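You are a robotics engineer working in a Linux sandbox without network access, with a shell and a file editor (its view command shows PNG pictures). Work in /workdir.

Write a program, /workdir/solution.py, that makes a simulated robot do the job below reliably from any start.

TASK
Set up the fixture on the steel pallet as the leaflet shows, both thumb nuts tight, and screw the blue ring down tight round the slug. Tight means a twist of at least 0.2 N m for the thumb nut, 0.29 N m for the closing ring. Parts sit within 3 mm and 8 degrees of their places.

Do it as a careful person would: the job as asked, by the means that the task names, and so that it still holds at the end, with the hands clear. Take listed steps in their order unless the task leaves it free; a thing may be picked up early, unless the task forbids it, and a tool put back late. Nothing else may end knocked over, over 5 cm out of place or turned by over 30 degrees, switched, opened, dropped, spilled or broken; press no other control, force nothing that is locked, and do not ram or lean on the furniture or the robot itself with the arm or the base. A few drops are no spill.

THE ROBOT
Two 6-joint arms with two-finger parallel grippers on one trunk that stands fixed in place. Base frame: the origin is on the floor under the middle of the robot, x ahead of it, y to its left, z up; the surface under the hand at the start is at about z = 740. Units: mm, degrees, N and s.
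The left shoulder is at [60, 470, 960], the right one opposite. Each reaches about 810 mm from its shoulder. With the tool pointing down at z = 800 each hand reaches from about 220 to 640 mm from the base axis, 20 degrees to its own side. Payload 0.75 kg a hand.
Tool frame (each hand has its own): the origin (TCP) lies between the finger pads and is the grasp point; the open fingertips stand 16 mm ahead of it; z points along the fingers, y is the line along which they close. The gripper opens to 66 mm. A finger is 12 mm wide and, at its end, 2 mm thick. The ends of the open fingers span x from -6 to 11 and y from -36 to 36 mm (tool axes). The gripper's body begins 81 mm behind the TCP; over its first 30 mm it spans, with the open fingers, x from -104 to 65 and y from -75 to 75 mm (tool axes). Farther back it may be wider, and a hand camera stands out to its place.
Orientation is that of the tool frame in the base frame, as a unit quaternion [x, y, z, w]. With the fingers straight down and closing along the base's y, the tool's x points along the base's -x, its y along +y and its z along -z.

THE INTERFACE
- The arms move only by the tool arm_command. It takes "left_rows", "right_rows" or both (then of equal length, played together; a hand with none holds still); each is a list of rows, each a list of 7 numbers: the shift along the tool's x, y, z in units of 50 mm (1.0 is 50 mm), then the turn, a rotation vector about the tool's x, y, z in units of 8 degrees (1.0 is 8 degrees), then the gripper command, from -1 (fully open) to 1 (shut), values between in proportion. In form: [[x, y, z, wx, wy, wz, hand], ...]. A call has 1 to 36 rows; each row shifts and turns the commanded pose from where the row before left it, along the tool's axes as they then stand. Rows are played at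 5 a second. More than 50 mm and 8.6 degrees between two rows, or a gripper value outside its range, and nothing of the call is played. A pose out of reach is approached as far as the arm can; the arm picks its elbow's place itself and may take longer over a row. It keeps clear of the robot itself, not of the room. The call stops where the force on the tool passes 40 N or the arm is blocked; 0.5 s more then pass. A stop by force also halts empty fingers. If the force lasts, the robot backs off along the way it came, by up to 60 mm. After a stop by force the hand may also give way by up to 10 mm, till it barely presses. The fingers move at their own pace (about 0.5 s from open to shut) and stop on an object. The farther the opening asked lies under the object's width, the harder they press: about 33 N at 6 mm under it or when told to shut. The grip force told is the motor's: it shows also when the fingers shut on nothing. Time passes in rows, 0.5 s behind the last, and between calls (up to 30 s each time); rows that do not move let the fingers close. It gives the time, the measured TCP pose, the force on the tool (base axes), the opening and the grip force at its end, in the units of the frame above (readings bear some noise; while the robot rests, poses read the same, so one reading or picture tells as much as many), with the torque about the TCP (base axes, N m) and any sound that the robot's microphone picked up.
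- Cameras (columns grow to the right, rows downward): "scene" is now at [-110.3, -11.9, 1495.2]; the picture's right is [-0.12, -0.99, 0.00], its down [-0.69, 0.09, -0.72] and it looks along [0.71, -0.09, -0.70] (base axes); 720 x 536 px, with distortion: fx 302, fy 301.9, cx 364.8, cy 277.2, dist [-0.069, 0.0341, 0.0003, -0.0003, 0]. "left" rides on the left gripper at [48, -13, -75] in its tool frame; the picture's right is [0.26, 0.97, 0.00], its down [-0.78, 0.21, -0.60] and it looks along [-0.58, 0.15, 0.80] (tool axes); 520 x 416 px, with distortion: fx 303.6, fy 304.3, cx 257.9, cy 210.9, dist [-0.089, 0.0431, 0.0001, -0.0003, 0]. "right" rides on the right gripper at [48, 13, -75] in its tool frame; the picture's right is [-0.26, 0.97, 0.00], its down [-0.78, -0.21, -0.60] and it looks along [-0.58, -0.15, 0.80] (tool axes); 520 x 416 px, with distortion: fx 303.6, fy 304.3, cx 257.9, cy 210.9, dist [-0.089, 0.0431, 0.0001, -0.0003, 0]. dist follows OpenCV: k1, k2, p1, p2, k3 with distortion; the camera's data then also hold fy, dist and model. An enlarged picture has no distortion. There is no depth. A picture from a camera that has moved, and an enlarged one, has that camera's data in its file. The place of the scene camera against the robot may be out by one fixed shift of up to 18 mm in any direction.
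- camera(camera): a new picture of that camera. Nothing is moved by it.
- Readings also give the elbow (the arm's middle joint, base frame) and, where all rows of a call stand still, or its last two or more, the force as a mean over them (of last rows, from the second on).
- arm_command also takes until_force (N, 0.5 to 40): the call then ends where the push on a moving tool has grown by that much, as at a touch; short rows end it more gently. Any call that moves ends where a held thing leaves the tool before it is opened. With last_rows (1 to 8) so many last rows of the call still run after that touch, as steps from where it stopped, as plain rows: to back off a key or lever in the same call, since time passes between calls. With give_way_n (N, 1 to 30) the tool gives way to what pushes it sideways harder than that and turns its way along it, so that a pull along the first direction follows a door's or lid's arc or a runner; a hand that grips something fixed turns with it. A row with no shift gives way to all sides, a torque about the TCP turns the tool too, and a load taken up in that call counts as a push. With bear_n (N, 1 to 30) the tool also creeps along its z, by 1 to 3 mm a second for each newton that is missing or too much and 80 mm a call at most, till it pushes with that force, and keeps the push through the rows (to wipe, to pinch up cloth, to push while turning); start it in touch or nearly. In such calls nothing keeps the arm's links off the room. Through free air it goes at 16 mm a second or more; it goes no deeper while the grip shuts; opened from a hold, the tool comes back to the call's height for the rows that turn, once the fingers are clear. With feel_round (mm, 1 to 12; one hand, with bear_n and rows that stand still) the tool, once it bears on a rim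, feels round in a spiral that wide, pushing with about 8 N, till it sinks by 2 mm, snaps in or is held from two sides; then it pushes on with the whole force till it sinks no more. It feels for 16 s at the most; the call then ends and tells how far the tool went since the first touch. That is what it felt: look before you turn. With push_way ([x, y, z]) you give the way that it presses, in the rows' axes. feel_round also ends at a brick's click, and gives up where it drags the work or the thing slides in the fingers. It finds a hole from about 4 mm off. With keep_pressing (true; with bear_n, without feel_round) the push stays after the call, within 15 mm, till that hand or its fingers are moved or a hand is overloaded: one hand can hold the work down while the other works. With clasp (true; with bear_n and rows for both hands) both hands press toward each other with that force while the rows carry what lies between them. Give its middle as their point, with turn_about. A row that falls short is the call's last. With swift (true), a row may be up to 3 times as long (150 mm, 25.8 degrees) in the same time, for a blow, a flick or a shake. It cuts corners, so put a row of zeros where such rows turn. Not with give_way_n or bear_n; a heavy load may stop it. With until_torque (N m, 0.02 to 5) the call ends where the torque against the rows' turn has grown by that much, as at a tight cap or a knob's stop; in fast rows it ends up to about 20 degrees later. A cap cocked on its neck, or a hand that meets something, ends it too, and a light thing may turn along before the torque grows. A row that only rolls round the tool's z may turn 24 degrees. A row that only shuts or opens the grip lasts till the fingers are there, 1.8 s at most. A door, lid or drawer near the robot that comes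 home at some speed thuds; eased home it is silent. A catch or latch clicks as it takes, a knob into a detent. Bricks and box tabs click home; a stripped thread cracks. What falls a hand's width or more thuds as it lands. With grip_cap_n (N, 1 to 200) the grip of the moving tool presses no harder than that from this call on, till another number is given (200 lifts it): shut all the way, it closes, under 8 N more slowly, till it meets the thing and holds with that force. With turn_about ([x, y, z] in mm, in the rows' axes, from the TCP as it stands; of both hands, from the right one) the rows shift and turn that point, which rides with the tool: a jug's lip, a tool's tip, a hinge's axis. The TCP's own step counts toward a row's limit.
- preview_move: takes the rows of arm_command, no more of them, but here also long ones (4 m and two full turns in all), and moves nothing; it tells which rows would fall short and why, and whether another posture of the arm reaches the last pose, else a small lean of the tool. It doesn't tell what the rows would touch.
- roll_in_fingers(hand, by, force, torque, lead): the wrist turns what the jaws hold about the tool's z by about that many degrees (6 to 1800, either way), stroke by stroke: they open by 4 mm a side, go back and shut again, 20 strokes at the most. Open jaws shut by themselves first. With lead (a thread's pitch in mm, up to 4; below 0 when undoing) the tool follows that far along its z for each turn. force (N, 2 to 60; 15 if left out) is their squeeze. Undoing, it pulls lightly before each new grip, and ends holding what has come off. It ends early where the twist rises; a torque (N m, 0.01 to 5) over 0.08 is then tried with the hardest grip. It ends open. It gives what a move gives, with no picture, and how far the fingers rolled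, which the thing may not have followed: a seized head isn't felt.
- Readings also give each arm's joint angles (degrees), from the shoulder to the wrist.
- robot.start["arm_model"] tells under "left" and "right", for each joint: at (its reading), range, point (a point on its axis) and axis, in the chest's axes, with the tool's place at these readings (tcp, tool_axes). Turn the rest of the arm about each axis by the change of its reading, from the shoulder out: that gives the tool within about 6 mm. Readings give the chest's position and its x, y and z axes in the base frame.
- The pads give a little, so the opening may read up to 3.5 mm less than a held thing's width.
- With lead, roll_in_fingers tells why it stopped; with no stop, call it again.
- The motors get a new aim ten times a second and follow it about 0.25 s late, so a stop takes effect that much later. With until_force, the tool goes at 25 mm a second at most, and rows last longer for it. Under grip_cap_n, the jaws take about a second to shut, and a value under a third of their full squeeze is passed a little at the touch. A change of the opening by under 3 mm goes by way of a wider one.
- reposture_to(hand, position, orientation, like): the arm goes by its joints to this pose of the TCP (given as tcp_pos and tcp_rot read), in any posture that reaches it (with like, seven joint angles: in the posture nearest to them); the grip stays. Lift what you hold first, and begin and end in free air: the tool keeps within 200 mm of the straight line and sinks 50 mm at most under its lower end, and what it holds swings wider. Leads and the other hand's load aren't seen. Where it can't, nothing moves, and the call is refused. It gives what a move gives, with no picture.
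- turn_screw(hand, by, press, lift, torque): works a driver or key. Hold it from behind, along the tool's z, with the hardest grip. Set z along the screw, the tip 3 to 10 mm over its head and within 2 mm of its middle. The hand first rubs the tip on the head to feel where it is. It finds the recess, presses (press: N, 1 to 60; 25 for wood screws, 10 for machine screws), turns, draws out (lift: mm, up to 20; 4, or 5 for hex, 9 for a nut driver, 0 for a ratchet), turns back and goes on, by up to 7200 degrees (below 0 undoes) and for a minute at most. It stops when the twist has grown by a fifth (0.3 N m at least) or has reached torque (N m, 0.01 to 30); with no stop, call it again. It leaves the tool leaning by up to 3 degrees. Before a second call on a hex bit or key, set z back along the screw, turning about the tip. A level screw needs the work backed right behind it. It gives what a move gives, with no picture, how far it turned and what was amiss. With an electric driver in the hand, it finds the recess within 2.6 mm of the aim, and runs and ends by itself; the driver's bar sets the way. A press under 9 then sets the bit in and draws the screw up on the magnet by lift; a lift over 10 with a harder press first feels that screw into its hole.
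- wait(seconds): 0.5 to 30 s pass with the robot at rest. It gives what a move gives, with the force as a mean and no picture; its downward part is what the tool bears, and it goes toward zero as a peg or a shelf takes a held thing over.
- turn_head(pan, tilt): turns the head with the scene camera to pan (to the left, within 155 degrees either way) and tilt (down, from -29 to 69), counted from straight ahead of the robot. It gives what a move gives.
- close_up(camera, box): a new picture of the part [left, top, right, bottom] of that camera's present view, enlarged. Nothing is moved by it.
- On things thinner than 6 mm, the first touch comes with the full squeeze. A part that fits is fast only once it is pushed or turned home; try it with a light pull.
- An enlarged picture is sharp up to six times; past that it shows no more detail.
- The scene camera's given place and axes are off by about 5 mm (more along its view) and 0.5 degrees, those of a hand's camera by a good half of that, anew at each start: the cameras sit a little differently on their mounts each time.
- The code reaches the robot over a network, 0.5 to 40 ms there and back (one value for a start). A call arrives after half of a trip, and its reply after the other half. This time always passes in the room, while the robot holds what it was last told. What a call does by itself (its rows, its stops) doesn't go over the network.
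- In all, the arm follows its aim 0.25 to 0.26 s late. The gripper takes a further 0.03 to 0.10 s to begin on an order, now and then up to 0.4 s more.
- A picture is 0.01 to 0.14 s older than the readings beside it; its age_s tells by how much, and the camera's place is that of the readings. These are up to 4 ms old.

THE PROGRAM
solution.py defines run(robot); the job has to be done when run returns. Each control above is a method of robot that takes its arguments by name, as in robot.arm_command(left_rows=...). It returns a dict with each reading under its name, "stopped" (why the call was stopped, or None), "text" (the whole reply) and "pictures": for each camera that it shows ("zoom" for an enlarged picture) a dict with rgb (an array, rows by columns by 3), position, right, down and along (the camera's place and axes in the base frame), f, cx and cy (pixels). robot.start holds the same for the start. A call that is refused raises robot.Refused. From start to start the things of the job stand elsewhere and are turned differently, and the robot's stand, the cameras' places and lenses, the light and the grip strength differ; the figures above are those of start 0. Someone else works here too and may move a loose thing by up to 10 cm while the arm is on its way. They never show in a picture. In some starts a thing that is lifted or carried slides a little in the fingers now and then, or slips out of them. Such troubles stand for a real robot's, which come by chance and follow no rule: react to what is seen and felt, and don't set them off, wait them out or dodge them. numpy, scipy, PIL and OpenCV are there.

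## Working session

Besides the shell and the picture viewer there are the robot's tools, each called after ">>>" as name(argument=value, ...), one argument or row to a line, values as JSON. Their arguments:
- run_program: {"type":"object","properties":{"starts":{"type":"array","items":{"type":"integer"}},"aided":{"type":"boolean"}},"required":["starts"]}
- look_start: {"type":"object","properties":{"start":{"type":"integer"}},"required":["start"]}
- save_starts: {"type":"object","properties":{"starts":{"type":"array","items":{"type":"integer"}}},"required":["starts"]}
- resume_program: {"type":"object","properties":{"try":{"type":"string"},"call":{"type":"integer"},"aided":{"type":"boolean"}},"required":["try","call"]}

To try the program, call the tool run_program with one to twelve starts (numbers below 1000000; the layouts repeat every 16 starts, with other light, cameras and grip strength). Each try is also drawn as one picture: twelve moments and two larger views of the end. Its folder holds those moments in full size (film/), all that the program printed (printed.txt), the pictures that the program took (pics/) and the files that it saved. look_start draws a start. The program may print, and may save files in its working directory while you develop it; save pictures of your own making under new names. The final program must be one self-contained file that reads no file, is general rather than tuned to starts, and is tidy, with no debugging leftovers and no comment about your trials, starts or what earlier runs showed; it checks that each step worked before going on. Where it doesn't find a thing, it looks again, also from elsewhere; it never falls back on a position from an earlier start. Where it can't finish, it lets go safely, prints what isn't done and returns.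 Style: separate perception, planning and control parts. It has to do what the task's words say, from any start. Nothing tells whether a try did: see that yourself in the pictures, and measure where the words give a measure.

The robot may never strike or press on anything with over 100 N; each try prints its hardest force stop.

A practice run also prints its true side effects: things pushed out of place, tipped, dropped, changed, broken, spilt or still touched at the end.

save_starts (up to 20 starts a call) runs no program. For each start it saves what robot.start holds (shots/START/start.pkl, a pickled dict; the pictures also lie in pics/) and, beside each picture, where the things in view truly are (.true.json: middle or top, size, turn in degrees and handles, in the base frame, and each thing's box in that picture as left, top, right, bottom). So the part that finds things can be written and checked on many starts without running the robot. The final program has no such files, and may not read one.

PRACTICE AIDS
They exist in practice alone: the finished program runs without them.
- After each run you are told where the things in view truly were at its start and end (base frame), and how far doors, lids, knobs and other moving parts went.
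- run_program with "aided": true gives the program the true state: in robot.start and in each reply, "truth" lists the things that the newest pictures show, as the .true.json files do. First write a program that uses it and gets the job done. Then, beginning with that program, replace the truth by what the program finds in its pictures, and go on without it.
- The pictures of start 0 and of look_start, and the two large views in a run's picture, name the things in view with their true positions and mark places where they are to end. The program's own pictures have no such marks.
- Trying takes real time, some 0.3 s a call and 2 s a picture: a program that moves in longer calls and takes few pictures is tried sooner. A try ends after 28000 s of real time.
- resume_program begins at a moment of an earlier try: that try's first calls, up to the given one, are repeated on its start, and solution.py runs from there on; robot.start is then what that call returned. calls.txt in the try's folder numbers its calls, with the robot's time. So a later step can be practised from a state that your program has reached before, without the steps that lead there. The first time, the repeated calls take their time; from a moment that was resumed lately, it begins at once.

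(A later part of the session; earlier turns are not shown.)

```bash
cd /workdir && ls && wc -l src/*.py
```

```text
dev
pics
runs
shots
solution.py
src
start0
tab.py
v
   266 src/a_geometry.py
   159 src/b_models.py
   304 src/c_vision.py
   358 src/d_survey.py
   323 src/e_world.py
    73 src/f_kinematics.py
   284 src/g_arm.py
   425 src/h_plan.py
   518 src/i_job.py
  2710 total
## Turner class (screwing) rewritten 15:10. hooks.py limits STEPS_PER_GROUP to 10 in dev builds.
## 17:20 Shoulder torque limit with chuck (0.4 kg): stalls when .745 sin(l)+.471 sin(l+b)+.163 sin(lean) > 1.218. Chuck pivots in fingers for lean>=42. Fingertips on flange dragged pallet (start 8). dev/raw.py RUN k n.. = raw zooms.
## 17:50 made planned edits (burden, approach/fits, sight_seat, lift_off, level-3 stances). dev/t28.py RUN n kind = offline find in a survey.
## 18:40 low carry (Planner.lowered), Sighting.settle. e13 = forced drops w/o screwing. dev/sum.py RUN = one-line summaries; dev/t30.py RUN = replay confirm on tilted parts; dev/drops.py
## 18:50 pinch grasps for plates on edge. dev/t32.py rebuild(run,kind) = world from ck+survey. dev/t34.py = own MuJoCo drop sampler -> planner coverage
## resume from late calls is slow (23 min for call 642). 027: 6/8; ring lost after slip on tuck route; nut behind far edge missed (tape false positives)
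```

```bash
cd /workdir && cat src/e_world.py
```

```text
class World:
    """What the robot knows of the bench, and the looking that keeps it true.

    The pallet fixes the frame: the scene camera is set by it, and the arms learn where they
    are in it from what their cameras see.
    """

    WORK_AREA = np.array([(205, -430, 750), (205, 470, 750), (690, -430, 770), (690, 470, 770)], float)
    KIT = ('riser', 'chuck', 'ring', 'slug', 'jaw', 'jaw', 'nut', 'nut', 'pin', 'pin')

    def __init__(self, link):
        self.link = link
        self.pallet = self.board = self.terrain = self.scene_pose = None
        self.bodies, self.refuted = [], []
        self.random = np.random.default_rng(0)

    @property
    def fixture(self):
        """The pallet with all that has been fitted to it."""
        return [self.pallet] + [body for body in self.bodies if body.kind in self.KIT and not body.loose]

    # ---- the scene camera

    def scene_view(self, point, zoom=6.0):
        view = self.link.close_up('scene', zoom, carry(inverse(self.scene_pose), point))
        view.pose = self.scene_pose
        return view

    def mosaic(self, columns=3, rows=2, widen=1.0):
        """A sharp picture of the whole work area."""
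        ways = carry(inverse(self.scene_pose), self.WORK_AREA)
        ways = ways[:, :2] / ways[:, 2:]
        middle, span = (ways.max(0) + ways.min(0)) / 2, np.ptp(ways, axis=0) * widen
        lens = self.link.robot.start['pictures']['scene']
        full = np.array(lens['rgb'].shape[1::-1]) / lens['f']
        zoom = min(6.0, *(0.95 * full * (columns, rows) / span))
        grid = itertools.product(np.arange(rows) - (rows - 1) / 2, np.arange(columns) - (columns - 1) / 2)
        tiles = [self.link.close_up('scene', zoom, np.r_[middle + 0.93 * full / zoom * (i, j), 1]) for j, i in grid]
        view = stitch(tiles, 1500)
        view.pose = self.scene_pose
        return view

    def find_kit(self, pan, tilt, widen):
        """Turns the head to the bench, and finds the pallet and the board; gives the picture."""
        self.link.call('turn_head', pan=pan, tilt=tilt)
        self.scene_pose = self.link.close_up('scene').pose
        view = self.mosaic(round(3 * widen), round(2 * widen), widen)
        found = locate_kit(view)
        if found:
            self.pallet, self.board = found
            self.scene_pose, self.bodies = view.pose, list(found)
            self.pallet.seen = agreement([view], self.pallet, self.bodies)[0]
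            return view

    def survey(self, view, seats=()):
        """Brings the world up to date with a picture of the whole bench; parts may be in these seats."""
        finder = Finder(view, self.board, self.refuted)
        self.find_pallet(finder)
        for body in [body for body in self.bodies if body.loose or body.kind == 'holder']:
            if agreement([view], body, self.bodies)[0] < 0.8 * body.seen:
                self.bodies.remove(body)
        if not any(body.kind == 'holder' for body in self.bodies):
            self.admit(view, *finder.find('holder', self.bodies), 0.5)
        for seat in seats:
            if seat.kind in self.missing() and not any(seat.guides(body) for body in self.bodies):
                self.admit(view, *finder.find_in(seat, self.bodies), 0.5)
        for kind in self.missing():
            self.admit(view, *finder.find(kind, self.bodies), 0.36)
        self.terrain = Terrain(finder, self.bodies)

    def find_pallet(self, finder):
        """Finds the pallet anew, should it have been moved."""
        pallet = self.pallet
        if agreement([finder.view], pallet, self.bodies)[0] < 0.6 * pallet.seen:
            score, found = finder.find('pallet', [self.board])
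            if score > CLEAR_SCORE['pallet'] and found.axis[2] > 0.999:
                yaw = wrapped(bearing(found.pose[:3, 0]) - bearing(pallet.pose[:3, 0]), 180)
                self.pallet_freedom(3).move(np.r_[(found.middle - pallet.middle)[:2], 0, 0, 0, np.radians(yaw)])
        fit([finder.view], self.fixture, [self.pallet_freedom(3)], self.bodies)

    def pallet_freedom(self, sigma):
        return Freedom(self.fixture, self.pallet.middle, spread((sigma, sigma, 0.001), (0.001, 0.001, 0.6 * sigma)))

    def follow_pallet(self, view, others):
        """Follows a slight push of the pallet in a picture of the scene camera."""
        fixture, freedom = self.fixture, self.pallet_freedom(3)
        before, home = support([view], fixture, others), freedom.state()
        for _, move in best_shifts(view, fixture, others, 15):
            freedom.move(np.r_[levelled(move, self.pallet.middle - view.eye), 0, 0, 0])
            fit([view], fixture, [self.pallet_freedom(3)], others)
            if support([view], fixture, others) < 1.15 * before + 10:
                freedom.restore(home)

    def admit(self, view, score, body, least):
        """Notes a thing that was found, if its score is high enough."""
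        if score > least:
            body.seen = agreement([view], body, self.bodies)[0]
            self.bodies.append(body)
            if body.kind in self.KIT:
                self.put(body, 1.5)

    def refute(self, body):
        """Forgets a part, and makes the next survey doubt its pose."""
        self.bodies.remove(body)
        self.refuted.append(body)

    def missing(self):
        kinds = list(self.KIT)
        for body in self.bodies:
            if body.kind in kinds:
                kinds.remove(body.kind)
        return kinds

    def put(self, body, sigma):
        """Notes a loose part, whose place is known to so many mm."""
        body.sigma = spread(sigma, 300 / body.shape.radius) if body.tilted else spread((sigma, sigma, 0.3), (0.2, 0.2, 3))
        body.loose = True

    # ---- the hand cameras

    def calibrate_camera(self, arm):
        """Finds how the hand's camera truly sits, by the edges of the fingers at two openings."""
        shots = []
        for opening in (14.0, 46.0):
            arm.set_opening(opening)
            shots.append((self.link.close_up(arm.side), arm.bodies(np.eye(4))[:2]))
        best = (-1.0, arm.mount)
        for offset in [0 * Z] + [sign * 3.0 * axis for axis in (X, Y) for sign in (-1, 1)]:
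            for view, _ in shots:
                view.pose = shift(offset) @ arm.mount
            freedom = Freedom([view for view, _ in shots], arm.mount[:3, 3] + offset, spread(2.5, 0.3))
            freedom.twist[:3] = offset
            pairs = [(view, finger, fingers) for view, fingers in shots for finger in fingers]
            fit_pairs(pairs, [freedom], ((3, 5),) + WIDE)
            best = max(best, (sum(Trace(*pair).support() for pair in pairs), shots[0][0].pose), key=lambda entry: entry[0])
        arm.mount = best[1]

    def look(self, arm, focus, zoom=2.2, overhead=False, suspect=None):
        """Corrects the arm, its load and the parts in view by new pictures round a point."""
        camera = arm.pose @ arm.mount
        views = [self.link.close_up(arm.side)]
        if zoom:
            views.append(self.link.close_up(arm.side, zoom, carry(inverse(camera), focus)))
        for view in views:
            view.pose = camera
        return Sighting(self, arm, views, [self.scene_view(focus)] if overhead else [], suspect)

    def confirm(self, arm, part):
        """Looks at a loose part with a hand's camera, and makes sure where it is and which way up."""
        sighting = self.look(arm, part.middle, overhead=part.tilted, suspect=part)
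        deepest = max(4.0, overlap(part, self.bodies) + 1)
        if part.tilted:
            sighting.settle(part, deepest)
        elif sighting.share(part) < 0.72:
            sighting.seek(part, sighting.nearby(part), deepest)
        sighting.turn_over(part)
        if sighting.share(part) < (0.68 if part.kind in PLATES else 0.57 if part.tilted else 0.5):
            self.refute(part)
            arm.calibration = arm.calibration.doubted()
            raise Setback(f'the {part.kind} is not where it was')

    def scan(self, arm):
        """Looks for the missing parts in the wide picture of a hand's camera."""
        sighting = self.look(arm, self.pallet.middle, zoom=None)
        finder = Finder(sighting.views[0], self.board, self.refuted)
        for kind in self.missing():
            self.admit(finder.view, *finder.find(kind, self.bodies + sighting.gripper), 0.45)

    # ---- room to move

    def clearance(self, points, margins, skip=()):
        """By how much the points keep their margins from everything; 25 mm is the most that is told."""
        gaps = np.minimum(self.terrain.clearance(points), trunk_distance(points))
        low = points[:, 2] < BOARD_Z + 140
        for body in self.bodies:
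            if body not in skip and low.any():
                near = low & (np.linalg.norm(points - body.middle, axis=1) < body.shape.radius + 35)
                if near.any():
                    gaps[near] = np.minimum(gaps[near], body.distance(points[near]))
        return min(25.0, float((gaps - margins).min()))


class Sighting:
    """Pictures from one pose of a hand, fitted together with all that they show."""

    def __init__(self, world, arm, views, overhead, suspect=None):
        self.world, self.arm, self.views, self.overhead = world, arm, views, overhead
        self.gripper = arm.bodies(arm.pose)
        self.others = world.bodies + self.gripper
        self.riders = views + self.gripper + [arm.load] * bool(arm.load)
        self.things = [body for body in world.bodies if body is not arm.load
                       and any(len(Trace(view, body, self.others)) > 5 for view in views[:1] + overhead)]
        for view in overhead:
            world.follow_pallet(view, self.others)
        if arm.load:
            self.seek_load()
        self.align([body for body in self.things if body is not suspect])
        self.refine()

    def quality(self, bodies):
        """The share of the bodies' edges that the wide picture confirms; too few edges tell nothing."""
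        shown = sum(Trace(self.views[0], body, self.others).weights.sum() for body in bodies)
        return (support(self.views[:1], bodies, self.others) + 6) / (shown + 10)

    def search(self, calibration, trials, bodies):
        """The hand's freedom, and its state where the bodies best match the wide picture."""
        view, hand = self.views[0], Freedom(self.riders, self.arm.pose[:3, 3], calibration.doubt(self.arm.q))
        traces = [trace for trace in (Trace(view, body, self.others) for body in bodies) if len(trace)]
        home = hand.state()
        best = (-np.inf, home)
        for twist in [np.zeros(6)] + (best_twists(view, traces, hand, trials, self.world.random) if traces else []):
            if best[0] == -np.inf or norm((twist - best[1][1]) / spread(1.5, 0.5)) > 1:
                hand.move(twist)
                fit([view], bodies, [hand], self.others, WIDE[:4])
                merit = support([view], bodies, self.others) - 0.5 * hand.surprise()
                best = max(best, (merit, hand.state()), key=lambda entry: entry[0])
                hand.restore(home)
        return hand, best[1]

    def align(self, landmarks):
        """Moves the hand to where the wide picture best matches.

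        If the match is poor, the calibration may be wrong; only the landmarks can tell that.
        """
        arm = self.arm
        sigma = np.sqrt(np.diag(arm.calibration.doubt(arm.q))) / spread(4.0, 1.0)
        self.hand, state = self.search(arm.calibration, int(np.clip(40 * (sigma ** 2).sum(), 10, 250)), self.things)
        home = self.hand.state()
        self.hand.restore(state)
        if self.quality(landmarks) < 0.6:
            least = 1.15 * support(self.views[:1], landmarks, self.others) + 8
            self.hand.restore(home)
            doubted = arm.calibration.doubted()
            hand, other = self.search(doubted, 250, landmarks)
            hand.restore(other)
            if support(self.views[:1], landmarks, self.others) - 0.5 * hand.surprise() > least:
                arm.calibration, self.hand, state = doubted, hand, other
            self.hand.restore(state)

    def refine(self):
        arm, load, tool = self.arm, self.arm.load, self.gripper[2]
        freedoms = [self.hand] + [Freedom([body], body.middle, body.sigma) for body in self.things if body.sigma is not None]
        for view in self.overhead:
            freedoms += [Freedom([view], view.eye, spread(0.3, 0.001)), self.world.pallet_freedom(0.4)]
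        if load:
            freedoms.append(Freedom([load], carry(tool.pose, 9 * Z), load.sigma, tool.pose[:3, :3]))
        fit(self.views + self.overhead, self.things + [load] * bool(load), freedoms, self.others, WIDE[1:])
        arm.calibration.learn(arm.q, self.hand.twist, self.hand.covariance)
        if load:
            arm.hold = inverse(tool.pose) @ load.pose

    def seek_load(self):
        """Finds the held part in the fingers, where it may have slid or turned."""
        load, tool = self.arm.load, self.gripper[2].pose
        start, best = load.pose, (-1.0, load.pose)
        slips = [shift(size * way) for size in (3.5, 7) for way in (Z, X, -X, -Z)]
        slips += [turn(Y, sign * angle, 9 * Z) for angle in (7, 15, 25, 38) for sign in (-1, 1)]
        for slip in [np.eye(4)] + slips:
            load.pose = tool @ slip @ inverse(tool) @ start
            fit(self.views, [load], [Freedom([load], carry(tool, 9 * Z), load.sigma, tool[:3, :3])], self.others, WIDE[:4])
            best = max(best, (self.merit(load, self.views), load.pose), key=lambda entry: entry[0])
            if self.share(load) > 0.77:
                return
        load.pose = best[1]

    def nearby(self, part):
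        """Poses that a level part may have instead of the one noted."""
        view = self.views[0]
        return [shift(levelled(move, part.middle - view.eye)) @ part.pose
                for _, move in best_shifts(view, [part], self.others, 25, 4, 1.5)]

    def settle(self, part, deepest):
        """Searches for the pose of a tilted part, of whose distance and turn the scene camera tells little."""
        eye, random = self.world.scene_pose[:3, 3], self.world.random
        grounds = grounds_among([body for body in self.world.bodies if body is not part])
        way = unit(part.middle - eye)
        for sigma in (15, 8, 4):
            if self.share(part) > 0.8:
                return
            twists = sigma * np.c_[np.outer(random.normal(size=90), way), random.normal(0, 0.45 / part.shape.radius, (90, 3))]
            poses = [screw(twist, part.middle) @ part.pose for twist in twists]
            if sigma == 15:
                for stance in stances(part.kind, 0) + stances(part.kind, 1):
                    poses += rest_poses(part.at(shift(part.middle) @ stance @ shift(-part.shape.middle)), eye, grounds)[:1]
            self.seek(part, self.likeliest(part, [part.pose], 25, 1) + self.likeliest(part, poses, 10, 8), deepest)

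    def likeliest(self, part, poses, reach, count):
        """Those of some rough poses that best match the wide picture when they are shifted across it."""
        view, found = self.views[0], []
        others = [body for body in self.others if body is not part]
        for trial in map(part.at, poses):
            for score, move in best_shifts(view, [trial], others, reach, 1, 1.2):
                found.append((score * len(Trace(view, trial)) ** 0.3, shift(move) @ trial.pose))
        return [pose for _, pose in sorted(found, key=lambda entry: -entry[0])[:count]]

    def merit(self, part, views):
        return support(views, [part], self.others) * agreement(views, part, self.others)[0]

    def seek(self, part, poses, deepest=np.inf, sigma=None):
        """Gives a part the best of some poses, each fitted to the pictures, that lie no deeper than this in other things."""
        views = self.views + self.overhead
        best = (1.1 * self.merit(part, views), part.pose)
        for part.pose in poses:
            fit(views, [part], [Freedom([part], part.middle, part.sigma if sigma is None else sigma)], self.others)
            if overlap(part, self.world.bodies) < deepest:
                best = max(best, (self.merit(part, views), part.pose), key=lambda entry: entry[0])
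        part.pose = best[1]

    def turn_over(self, part):
        """Turns a part end for end if the pictures fit better so; tells whether they do."""
        axis = part.axis
        if part.kind in ('nut', 'jaw', 'ring'):
            poses = [part.pose @ turn(Y, 180, (HEIGHT[part.kind] / 2 + rise) * Z) for rise in (0, 2.5)]
            self.seek(part, poses, sigma=spread(2.5, 3.0))
        if part is self.arm.load:
            self.arm.hold = inverse(self.gripper[2].pose) @ part.pose
        return part.axis @ axis < 0

    def share(self, body):
        """The share of a body's edges in view that the hand's pictures confirm."""
        return agreement(self.views, body, self.others)[0]
```

```bash
cd /workdir && cat src/i_job.py
```

```text
# =====================================================================================
# THE JOB
# =====================================================================================

class Handler:
    """Picks parts up and puts them down."""

    def __init__(self, world):
        self.world, self.planner = world, Planner(world)

    def park(self, arm):
        """Takes a hand out to its own side, clear of the other hand and of the scene camera's view."""
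        side = np.sign(arm.chain.shoulder[1])
        goal = shift(330, side * 470, 1030) @ DOWNWARD
        if gap(arm.pose, goal)[0] > 30:
            if self.world.terrain is None:
                arm.follow(list(arm.q + np.outer(eased(10), arm.calibration.solve(goal) - arm.q)))
            else:
                self.travel(arm, goal)

    def make_way(self, arm):
        for other in self.world.link.arms:
            if other is not arm:
                self.park(other)

    def travel(self, arm, goal):
        path = self.planner.route(arm, goal)
        if path is None:
            raise Setback('there is no free path')
        self.check(arm, arm.follow(path) if path else None)

    def check(self, arm, stopped=None):
        """Makes sure that a move ran to its end and that the load is still in the fingers."""
        if arm.load and arm.width < arm.grip_width - 4:
            self.world.bodies.remove(arm.load)
            kind, arm.load = arm.load.kind, None
            raise Setback(f'the {kind} slipped out of the fingers')
        if stopped:
            raise Setback(f'the arm was stopped: {stopped}')

    def carry_out(self, part, plan):
        """Makes a planned move, unless a close look shows that it needs a new plan."""
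        arm, seat = plan.arm, plan.seat
        spin = inverse(seat.pose) @ plan.end if seat else None
        if not self.approach(part, plan):
            return self.lift(arm, 45)
        self.pick(arm, part, plan.grasp)
        if plan.slides:
            return self.slide(arm, plan)
        self.lift_off(arm)
        if seat:
            self.enter(arm, seat, spin)
            self.sink(arm, seat, spin)
            self.release(arm)
            self.gauge(arm, seat, part, 1.0 if seat.height(part) < seat.rest + 1.2 else 2.5)
        else:
            self.set_down(arm, plan.end)

    # ---- picking

    def approach(self, part, plan):
        """Brings the open fingers round a part, looking twice; tells whether the plan still fits."""
        arm, grasp = plan.arm, plan.grasp

        def tool(back):
            return part.pose @ grasp.pose @ shift(-back * Z)

        def fits():
            self.world.confirm(arm, part)
            distance, angle = gap(plan.start, part.pose)
            return (distance < 30 and angle < 20 and self.planner.reaches(arm, tool(0))
                    and self.planner.room(tool(0), grasp.opening, part) > -Planner.SQUEEZE - 2)

        part.pose, arm.opening = plan.start, grasp.opening
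        self.make_way(arm)
        self.travel(arm, tool(Planner.APPROACH))
        if not fits():
            return False
        above = tool(0.6 * Planner.APPROACH)
        self.check(arm, arm.follow(arm.line(above, 12) + arm.line(tool(3), 8, above)))
        return fits()

    def pick(self, arm, part, grasp):
        arm.trim(part.pose @ grasp.pose, 10 * Z, spread((0.9, 0.9, 1.3), 1.5), np.eye(3), 4)
        arm.set_opening(0, grip_cap_n=200)
        if abs(arm.width + arm.PAD_GIVE - grasp.width) > 3:
            arm.set_opening(grasp.opening)
            raise Setback(f'the fingers did not close on the {part.kind} as they should')
        self.take(arm, part, inverse(grasp.pose))

    @staticmethod
    def take(arm, part, planned):
        """Notes a part as held: closing has centred it between the pads and laid it along them."""
        offset = twist_to(planned, inverse(arm.pose) @ part.pose)
        offset[1] = offset[3] = offset[5] = 0
        arm.load, arm.hold, arm.grip_width = part, screw(offset, planned[:3, 3]) @ planned, arm.width
        part.sigma = spread((1.2, 0.4, 1.2), (1.0, 3.0, 1.5))
        arm.carry_load()
        arm.friction.loosen(0.5)
        arm.calibration.loosen(0.02)

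    def lift_off(self, arm):
        """Makes sure that the arm can raise a plate before it carries it anywhere."""
        part, start = arm.load, arm.pose[2, 3]
        if part.kind in PLATES:
            self.lift(arm, 20)
            self.check(arm)
            if arm.pose[2, 3] < start + 5:
                self.release(arm)
                raise Setback(f'the {part.kind} is too heavy for the arm there')

    def release(self, arm):
        """Lets go of the load where it is and draws the fingers back."""
        part = arm.load
        arm.relax()
        arm.load = None
        self.world.put(part, 1.5)
        arm.set_opening(arm.grip_width + 9)
        arm.friction.loosen(0.5)
        self.check(arm, arm.move(arm.pose @ shift(-32 * Z), 10))
        return part

    def withdraw(self, arm):
        """Frees a hand from whatever it was doing, and leaves its load on the board."""
        if not arm.load and arm.opening == 0:
            arm.set_opening(arm.width + 9)
        self.lift(arm, 45)
        if arm.load:
            end = self.planner.refuge(arm)
            if end is None:
                raise Setback(f'there is no place for the {arm.load.kind}')
            self.set_down(arm, end)

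    def lift(self, arm, height):
        """Raises a hand that is low, drawing it toward the shoulder as far as its reach demands."""
        pose = arm.pose
        if pose[2, 3] < BOARD_Z + 170:
            goal = shift(height * (Z if arm.load else unit(Z - pose[:3, 2]))) @ pose
            shortfall = max(0.0, 3 - arm.chain.slack(arm.calibration.bare(goal)))
            arm.move(shift(-shortfall * unit(arm.chain.wrist(goal))) @ goal, 10)

    def lower_and_open(self, arm):
        """Lets go of the load on whatever lies under it."""
        drop = arm.load.skin[:, 2].min() - BENCH_Z
        arm.push(arm.line(shift(-drop * Z) @ arm.pose, 5), until_force=12)
        self.release(arm)

    # ---- placing

    def sight(self, arm, point):
        """Measures the held part against the things below it."""
        sighting = self.world.look(arm, point, overhead=True)
        self.check(arm)
        return sighting

    def sight_seat(self, arm, seat, spin):
        """Measures the held part against the fixture; tells whether both are seen well, and the part is steady."""
        part, hold = arm.load, arm.hold
        sighting = self.sight(arm, part.pose[:3, 3])
        if sighting.turn_over(part):
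            raise Setback(f'{seat.name} is upside down in the fingers')
        if not self.planner.reaches(arm, seat.pose @ spin @ inverse(arm.hold)):
            raise Setback(f'{seat.name} has turned too far in the fingers')
        if sighting.quality(self.world.fixture) < 0.58:
            arm.calibration = arm.calibration.doubted()
            return False
        distance, angle = gap(hold, arm.hold)
        return distance < 2.5 and angle < 4

    def line_up(self, arm, pose, gap_mm, tolerance, tries):
        """Brings the held part over a pose, on the arc along which the shoulder would lower it there."""
        arc = arm.chain.jacobian(arm.q)[:3, 1]
        arc = arc / arc[2]
        return arm.trim(shift(gap_mm * arc) @ pose @ inverse(arm.hold), arm.hold[:3, 3], tolerance, np.c_[X, Y, arc], tries)

    def set_down(self, arm, end):
        """Rests the held part on the board."""
        part = arm.load
        self.travel(arm, shift(18 * Z) @ end @ inverse(arm.hold))
        hold = arm.hold
        self.sight(arm, part.middle)
        if part.kind in PLATES:  # the board levels a plate that sags between the fingers
            arm.hold = shift(carry(arm.hold @ inverse(hold), 9 * Z) - 9 * Z) @ hold
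            arm.carry_load()
        end = shift(Z * (BOARD_Z - part.at(end).skin[:, 2].min())) @ end
        arm.move(shift(6 * Z) @ end @ inverse(arm.hold), 8)
        self.line_up(arm, end, 5, spread(2.5, 1.5), 2)
        arm.push(arm.line(shift(-3 * Z) @ end @ inverse(arm.hold), 3))
        self.check(arm)
        self.release(arm)
        part.pose = shift((part.pose - end)[:3, 3] * (1, 1, 0)) @ settled(part, end)
        self.world.put(part, 2.0)

    def slide(self, arm, plan):
        """Draws the held part along the ground."""
        self.check(arm, arm.move(shift(1.5 * Z) @ plan.end @ inverse(plan.start) @ arm.pose, 5))
        part = self.release(arm)
        part.pose = shift((part.pose - plan.end)[:3, 3] * (1, 1, 0)) @ plan.end

    def enter(self, arm, seat, spin):
        """Starts the held part into its guide; spin is the turn that it is to have in its seat."""
        part = arm.load

        def tool(height):
            return shift(height * Z) @ seat.pose @ spin @ inverse(arm.hold)

        self.travel(arm, tool(seat.hover))
        for _ in range(3):
            if self.sight_seat(arm, seat, spin):
                break
            self.check(arm, arm.move(tool(seat.hover + 4), 7))
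        else:
            raise Setback(f'{seat.name} and its seat are not seen well')
        for _ in range(6):
            self.check(arm, arm.move(tool(seat.entry + 4.5), 7))
            if not self.sight_seat(arm, seat, spin):
                continue
            yaw = 0.4 if part.kind in PLATES else 1.5
            miss = self.line_up(arm, shift(seat.entry * Z) @ seat.pose @ spin, 3.2, spread((0.45, 0.45, 1.5), (1.0, 1.0, yaw)), 8)
            if miss > 3:
                continue
            start = seat.height(part)
            dip = arm.dip(seat.height(part) - seat.entry + 1.5)
            stopped = arm.push([(arm.q + dip) / 2, dip, dip] + arm.line(tool(seat.entry - 6.5), 2.5, arm.calibration.pose(dip)))
            if not stopped and seat.height(part) > seat.entry - 4 and arm.force[2] < 6:
                stopped = arm.push(arm.line(tool(seat.entry - 9), 3))
            say('   enter', part.kind, f'miss {miss:.1f} from {start - seat.entry:.1f} to {seat.height(part) - seat.entry:.1f}', twist_to(seat.pose, part.pose)[:2], arm.force)
            self.check(arm, stopped)
            if seat.height(part) < seat.entry - 4:
                return
            arm.relax()
            arm.move(tool(seat.entry + 9), 7)
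        raise Setback(f'{seat.name} does not go in')

    def sink(self, arm, seat, spin):
        """Lowers a started part till it rests."""
        part = arm.load
        for beyond in (2, 5, 8):
            goal = shift((seat.rest - beyond) * Z) @ seat.pose @ spin
            stopped = arm.push(arm.line(goal @ inverse(arm.hold), 5), until_force=14)
            say('   sink', part.kind, f'{seat.height(part):.1f}', twist_to(seat.pose, part.pose)[:2], arm.force)
            self.check(arm)
            if seat.height(part) < seat.rest + (12 if stopped else 1.2):
                return

    def gauge(self, arm, seat, part, doubt=2.5):
        """Measures how high a part that was let go sits in its guide, where it is known within the doubt."""
        part.sigma = spread((0.5, 0.5, doubt), 1.5)
        sighting = self.world.look(arm, part.middle, overhead=True)
        if sighting.share(part) < 0.68 or abs(seat.height(part) - seat.rest) > 2:
            upright = swing(part.axis, Z, part.middle) @ part.pose
            lowest = shift(seat.pose[:3, 3] - upright[:3, 3]) @ upright
            sighting.seek(part, [shift(height * Z) @ lowest for height in np.arange(0, seat.entry + 3, 3.5)])
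        if part.kind == 'nut' and part.loose:
            sighting.turn_over(part)
        if sighting.share(part) < 0.4:
            self.world.bodies.remove(part)
            raise Setback(f'{seat.name} is not where it was put')
        say('   gauge', f'{seat.height(part):.1f}', twist_to(seat.pose, part.pose)[:2], f'{angle_between(part.axis, Z):.1f}', f'{sighting.share(part):.2f}')
        return seat.height(part)


class Turner:
    """Screws a nut or the ring down: stroke by stroke with a light grip, then tight with the full one."""

    STROKE_GRIPS = dict(nut=25, ring=15)
    RESISTANCE, WRIST_STIFFNESS = 0.13, 0.09
    WRIST_FRICTION, ARM_FRICTION = 0.045, 0.1

    def __init__(self, handler, seat):
        self.handler, self.seat, self.part = handler, seat, seat.part
        self.arm, self.grasp, poses = handler.planner.strokes(self.part)
        if self.arm is None:
            raise Setback(f'no hand can turn {seat.name}')
        self.sweep = 5.0 * (len(poses) - 1)
        self.opening = min(self.grasp.width + 10, Arm.FULL_OPENING)
        self.first = inverse(self.part.pose) @ shift(2 * Z) @ poses[0] @ self.grasp.pose
        self.friction = self.ARM_FRICTION if self.grasp.lean else self.WRIST_FRICTION
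        self.wanted = 1.5 * seat.twist + self.friction

    def screw_down(self):
        """Gives the twist that the part bore in the end."""
        say('SCREW', self.seat.name, self.arm.side, self.grasp.lean, self.sweep)
        handler, arm, twists = self.handler, self.arm, []
        handler.make_way(arm)
        arm.opening = self.opening
        handler.travel(arm, self.part.pose @ self.first @ shift(-30 * Z))
        self.height()
        handler.check(arm, arm.move(self.part.pose @ self.first, 8))
        height = self.height()
        free = height > 0.6
        for _ in range(6):
            if free:
                self.run_down()
            twist = self.tighten()
            height, free = self.height(), twist < self.RESISTANCE and not twists
            if not free:
                twists.append(twist)
            if len(twists) == 3 or twist > 1.1 * self.seat.twist:
                break
        if twists and height > 3.2:
            self.back_off()
            raise Setback(f'{self.seat.name} jams before it is down')
        handler.check(arm, arm.move(arm.pose @ shift(-32 * Z), 10))
        if not twists:
            raise Setback(f'{self.seat.name} does not get tight')
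        return max(twists)

    def height(self):
        return self.handler.gauge(self.arm, self.seat, self.part)

    def grip(self, force):
        """Closes the fingers round the part where a stroke begins."""
        arm = self.arm
        arm.trim(self.part.pose @ self.first, 10 * Z, spread((0.8, 0.8, 1.8), (1.0, 1.0, 5)), np.eye(3), 4)
        arm.set_opening(0, grip_cap_n=force)
        if abs(arm.width + arm.PAD_GIVE - self.grasp.width) > 3:
            raise Setback(f'the fingers did not close on {self.seat.name} as they should')

    def swing_back(self):
        """Opens the fingers and turns them back to where a stroke begins; gives the angle."""
        arm = self.arm
        arm.set_opening(self.opening, grip_cap_n=200)
        first = self.part.pose @ self.first
        angle = (bearing(first[:3, 1]) - bearing(arm.pose[:3, 1]) + 20) % 360 - 20
        sunk = first[2, 3] - arm.pose[2, 3]
        self.handler.check(arm, arm.follow(self.arc(-angle, -sunk if sunk > 3 else 0.0)))
        return angle

    def arc(self, angle, press=0.0):
        """The joints' path that takes the hand clockwise round the part, leaning on it by so many mm."""
        arm = self.arm
        if self.grasp.lean == 0:
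            return [arm.dip(press) + np.eye(6)[5] * share * angle for share in eased(abs(angle) / 22)]
        return [arm.calibration.solve(shift(-press * Z) @ turn(Z, -share * angle, self.part.middle) @ arm.pose)
                for share in eased(abs(angle) / 6)]

    def run_down(self):
        """Turns the part till it resists."""
        arm, unseen = self.arm, 0.0
        for stroke in range(int(3300 / self.sweep) + 1):
            self.grip(self.STROKE_GRIPS[self.part.kind])
            resists = arm.push(self.arc(self.sweep, 1.5), until_torque=self.RESISTANCE)
            strayed = norm((carry(arm.pose, 10 * Z) - self.part.middle)[:2]) > 4
            say('   stroke', stroke, f'{arm.q[5]:.0f}', arm.pose[:3, 3] - self.part.pose[:3, 3], arm.force, f'{arm.twist:.2f}', bool(resists), 'strayed' * int(strayed))
            unseen += self.swing_back()
            if resists or strayed or unseen > 500:
                unseen = 0.0
                if self.height() < 0.3 or resists:
                    return
        raise Setback(f'{self.seat.name} does not run down')

    def tighten(self):
        """Turns on in small steps; gives the highest twist that lasted for two readings.

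        Where the fingers slip early, a quick turn follows, in which they hold more.
        """
        arm = self.arm
        self.grip(200)
        lead, pose, angle, twists = arm.aim - arm.q, arm.pose, 0.0, [0.0, 0.0]
        while angle < min(42, self.sweep) and min(twists[-2:]) < self.wanted:
            angle += np.clip((self.wanted - arm.twist) / self.WRIST_STIFFNESS, 0.8, 3.0)
            aim = arm.calibration.solve(turn(Z, -angle, self.part.middle) @ pose) + lead
            self.handler.check(arm, arm.command([arm.aim + np.eye(6)[5] * (aim - arm.aim) if self.grasp.lean == 0 else aim]))
            twists.append(arm.twist)
            say(f'      tighten {angle:.1f} {arm.twist:.2f}', arm.force)
        borne = float(np.convolve(twists, (0.5, 0.5)).max()) - self.friction
        if borne < 1.25 * self.seat.twist and self.sweep > 90:
            stopped = arm.push(self.arc(40), until_torque=self.wanted)
            say('   quick', stopped, arm.pose[:3, 3] - self.part.pose[:3, 3], arm.force)
        self.swing_back()
        return borne

    def back_off(self):
        """Undoes the part by one stroke."""
        self.arm.follow(self.arc(self.sweep))
        self.arm.set_opening(0, grip_cap_n=200)
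        self.arm.push(self.arc(-self.sweep, 1.5), until_torque=2 * self.wanted)


class Job:
    """The steps of the leaflet, each checked before the next begins."""

    HEAD_POSES = ((3, 52, 1.0), (3, 48, 1.4), (20, 50, 1.4), (-15, 50, 1.4))
    LOOKOUTS = ((400, 230, -90), (330, 120, 0), (380, 150, 80))
    STEPS_PER_GROUP = 22

    def __init__(self, robot):
        self.link = Link(robot)
        self.world = World(self.link)
        self.handler = Handler(self.world)
        self.groups = []

    def work(self):
        self.begin()
        for seats in self.groups:
            self.complete(seats)

    def begin(self):
        for arm in self.link.arms:
            self.world.calibrate_camera(arm)
            self.handler.park(arm)
        for head_pose in self.HEAD_POSES:
            view = self.world.find_kit(*head_pose)
            if view:
                self.groups = make_seats(self.world.pallet)
                return self.world.survey(view)
        raise Setback('the pallet is nowhere to be seen')

    def complete(self, seats):
        """Fills a group of seats, taking stock after each setback."""
        trouble = None
        for _ in range(self.STEPS_PER_GROUP):
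            try:
                if trouble:
                    self.recover(seats)
                trouble = None
                self.step(seats)
            except Setback as setback:
                print(f'Trying again, because {setback}.')
                say('SETBACK', setback)
                trouble = setback
            if all(seat.finished for seat in seats) and not trouble:
                return
        raise Setback(trouble or f'{seats[0].name} does not get to its place')

    def step(self, seats):
        for seat in seats:
            if seat.part and not seat.finished:
                seat.borne = Turner(self.handler, seat).screw_down()
                say('BORNE', seat.name, seat.borne)
                return
        empty = [seat for seat in seats if not seat.part]
        if empty:
            self.advance(empty)
            self.note_seated(seats)

    def loose(self, kind):
        return [body for body in self.world.bodies if body.loose and body.kind == kind]

    def note_seated(self, seats):
        for seat in seats:
            if seat.part not in self.world.bodies:
                seat.part = next((part for part in self.loose(seat.kind) if seat.holds(part)), None)
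                if seat.part:
                    seat.part.loose, seat.part.sigma = False, spread(0.2, 0.3)

    def advance(self, seats):
        """Brings one part to one of the empty seats, or a step nearer to it."""
        handler, kind = self.handler, seats[0].kind
        if not self.loose(kind):
            self.search(kind)
        stuck = [part for part in self.loose(kind) if any(seat.guides(part) for seat in seats)]
        plans = [(handler.planner.transfer(part, seats), part) for part in stuck or self.loose(kind)]
        plan, part = min(plans, key=lambda entry: entry[0].cost)
        if plan.arm is None:
            if part.seen < CLEAR_SCORE[kind] + 0.05:
                self.world.refute(part)
            raise Setback(f'no hand can take the {kind}')
        say('PLAN', kind, plan.arm.side, f'cost {plan.cost:.2f} lean {plan.grasp.lean} depth {plan.grasp.depth} seat {bool(plan.seat)}', part.middle, plan.start[:3, 2], plan.end[:3, 3], plan.end[:3, 2])
        try:
            handler.carry_out(part, plan)
        except Setback:
            handler.planner.shunned.append((plan.arm, (plan.end if plan.arm.load else plan.start) @ plan.grasp.pose))
            raise

    def clear_hands(self):
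        for arm in self.link.arms:
            self.handler.withdraw(arm)
        for arm in self.link.arms:
            self.handler.park(arm)

    def recover(self, seats):
        """Frees the hands and looks at the whole bench again."""
        self.clear_hands()
        self.world.survey(self.world.mosaic(), seats)
        self.note_seated(seats)

    def search(self, kind):
        """Looks for a part that the survey missed: farther round, then from the hands."""
        self.clear_hands()
        self.world.survey(self.world.mosaic(4, 3, 1.4))
        for arm, (x, y, yaw) in itertools.product(self.link.arms, self.LOOKOUTS):
            if not self.loose(kind):
                side = np.sign(arm.chain.shoulder[1])
                self.handler.make_way(arm)
                arm.opening = arm.FULL_OPENING
                self.handler.travel(arm, shift(x, side * y, BOARD_Z + 165) @ turn(Z, side * yaw) @ DOWNWARD)
                self.world.scan(arm)
        if not self.loose(kind):
            self.world.refuted.clear()
            raise Setback(f'the {kind} is nowhere to be seen')

    def stand_down(self):
        """Lets go of everything and takes the hands away from the work."""
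        for arm in self.link.arms:
            for action in (self.handler.withdraw, lambda arm: arm.load and self.handler.lower_and_open(arm), self.handler.park):
                try:
                    action(arm)
                except Setback as setback:
                    print(f'While clearing the {arm.side} hand, {setback}.')

    def undone(self):
        seats = [seat for group in self.groups for seat in group]
        return [seat.fault for seat in seats if seat.fault] if seats else ['nothing is in place']


def run(robot):
    job = Job(robot)
    try:
        job.work()
    except Setback as setback:
        print(f'Giving up, because {setback}.')
    job.stand_down()
    undone = job.undone()
    print('Not done: ' + '; '.join(undone) + '.' if undone else 'The fixture is set up, and both nuts and the ring are tight.')
```

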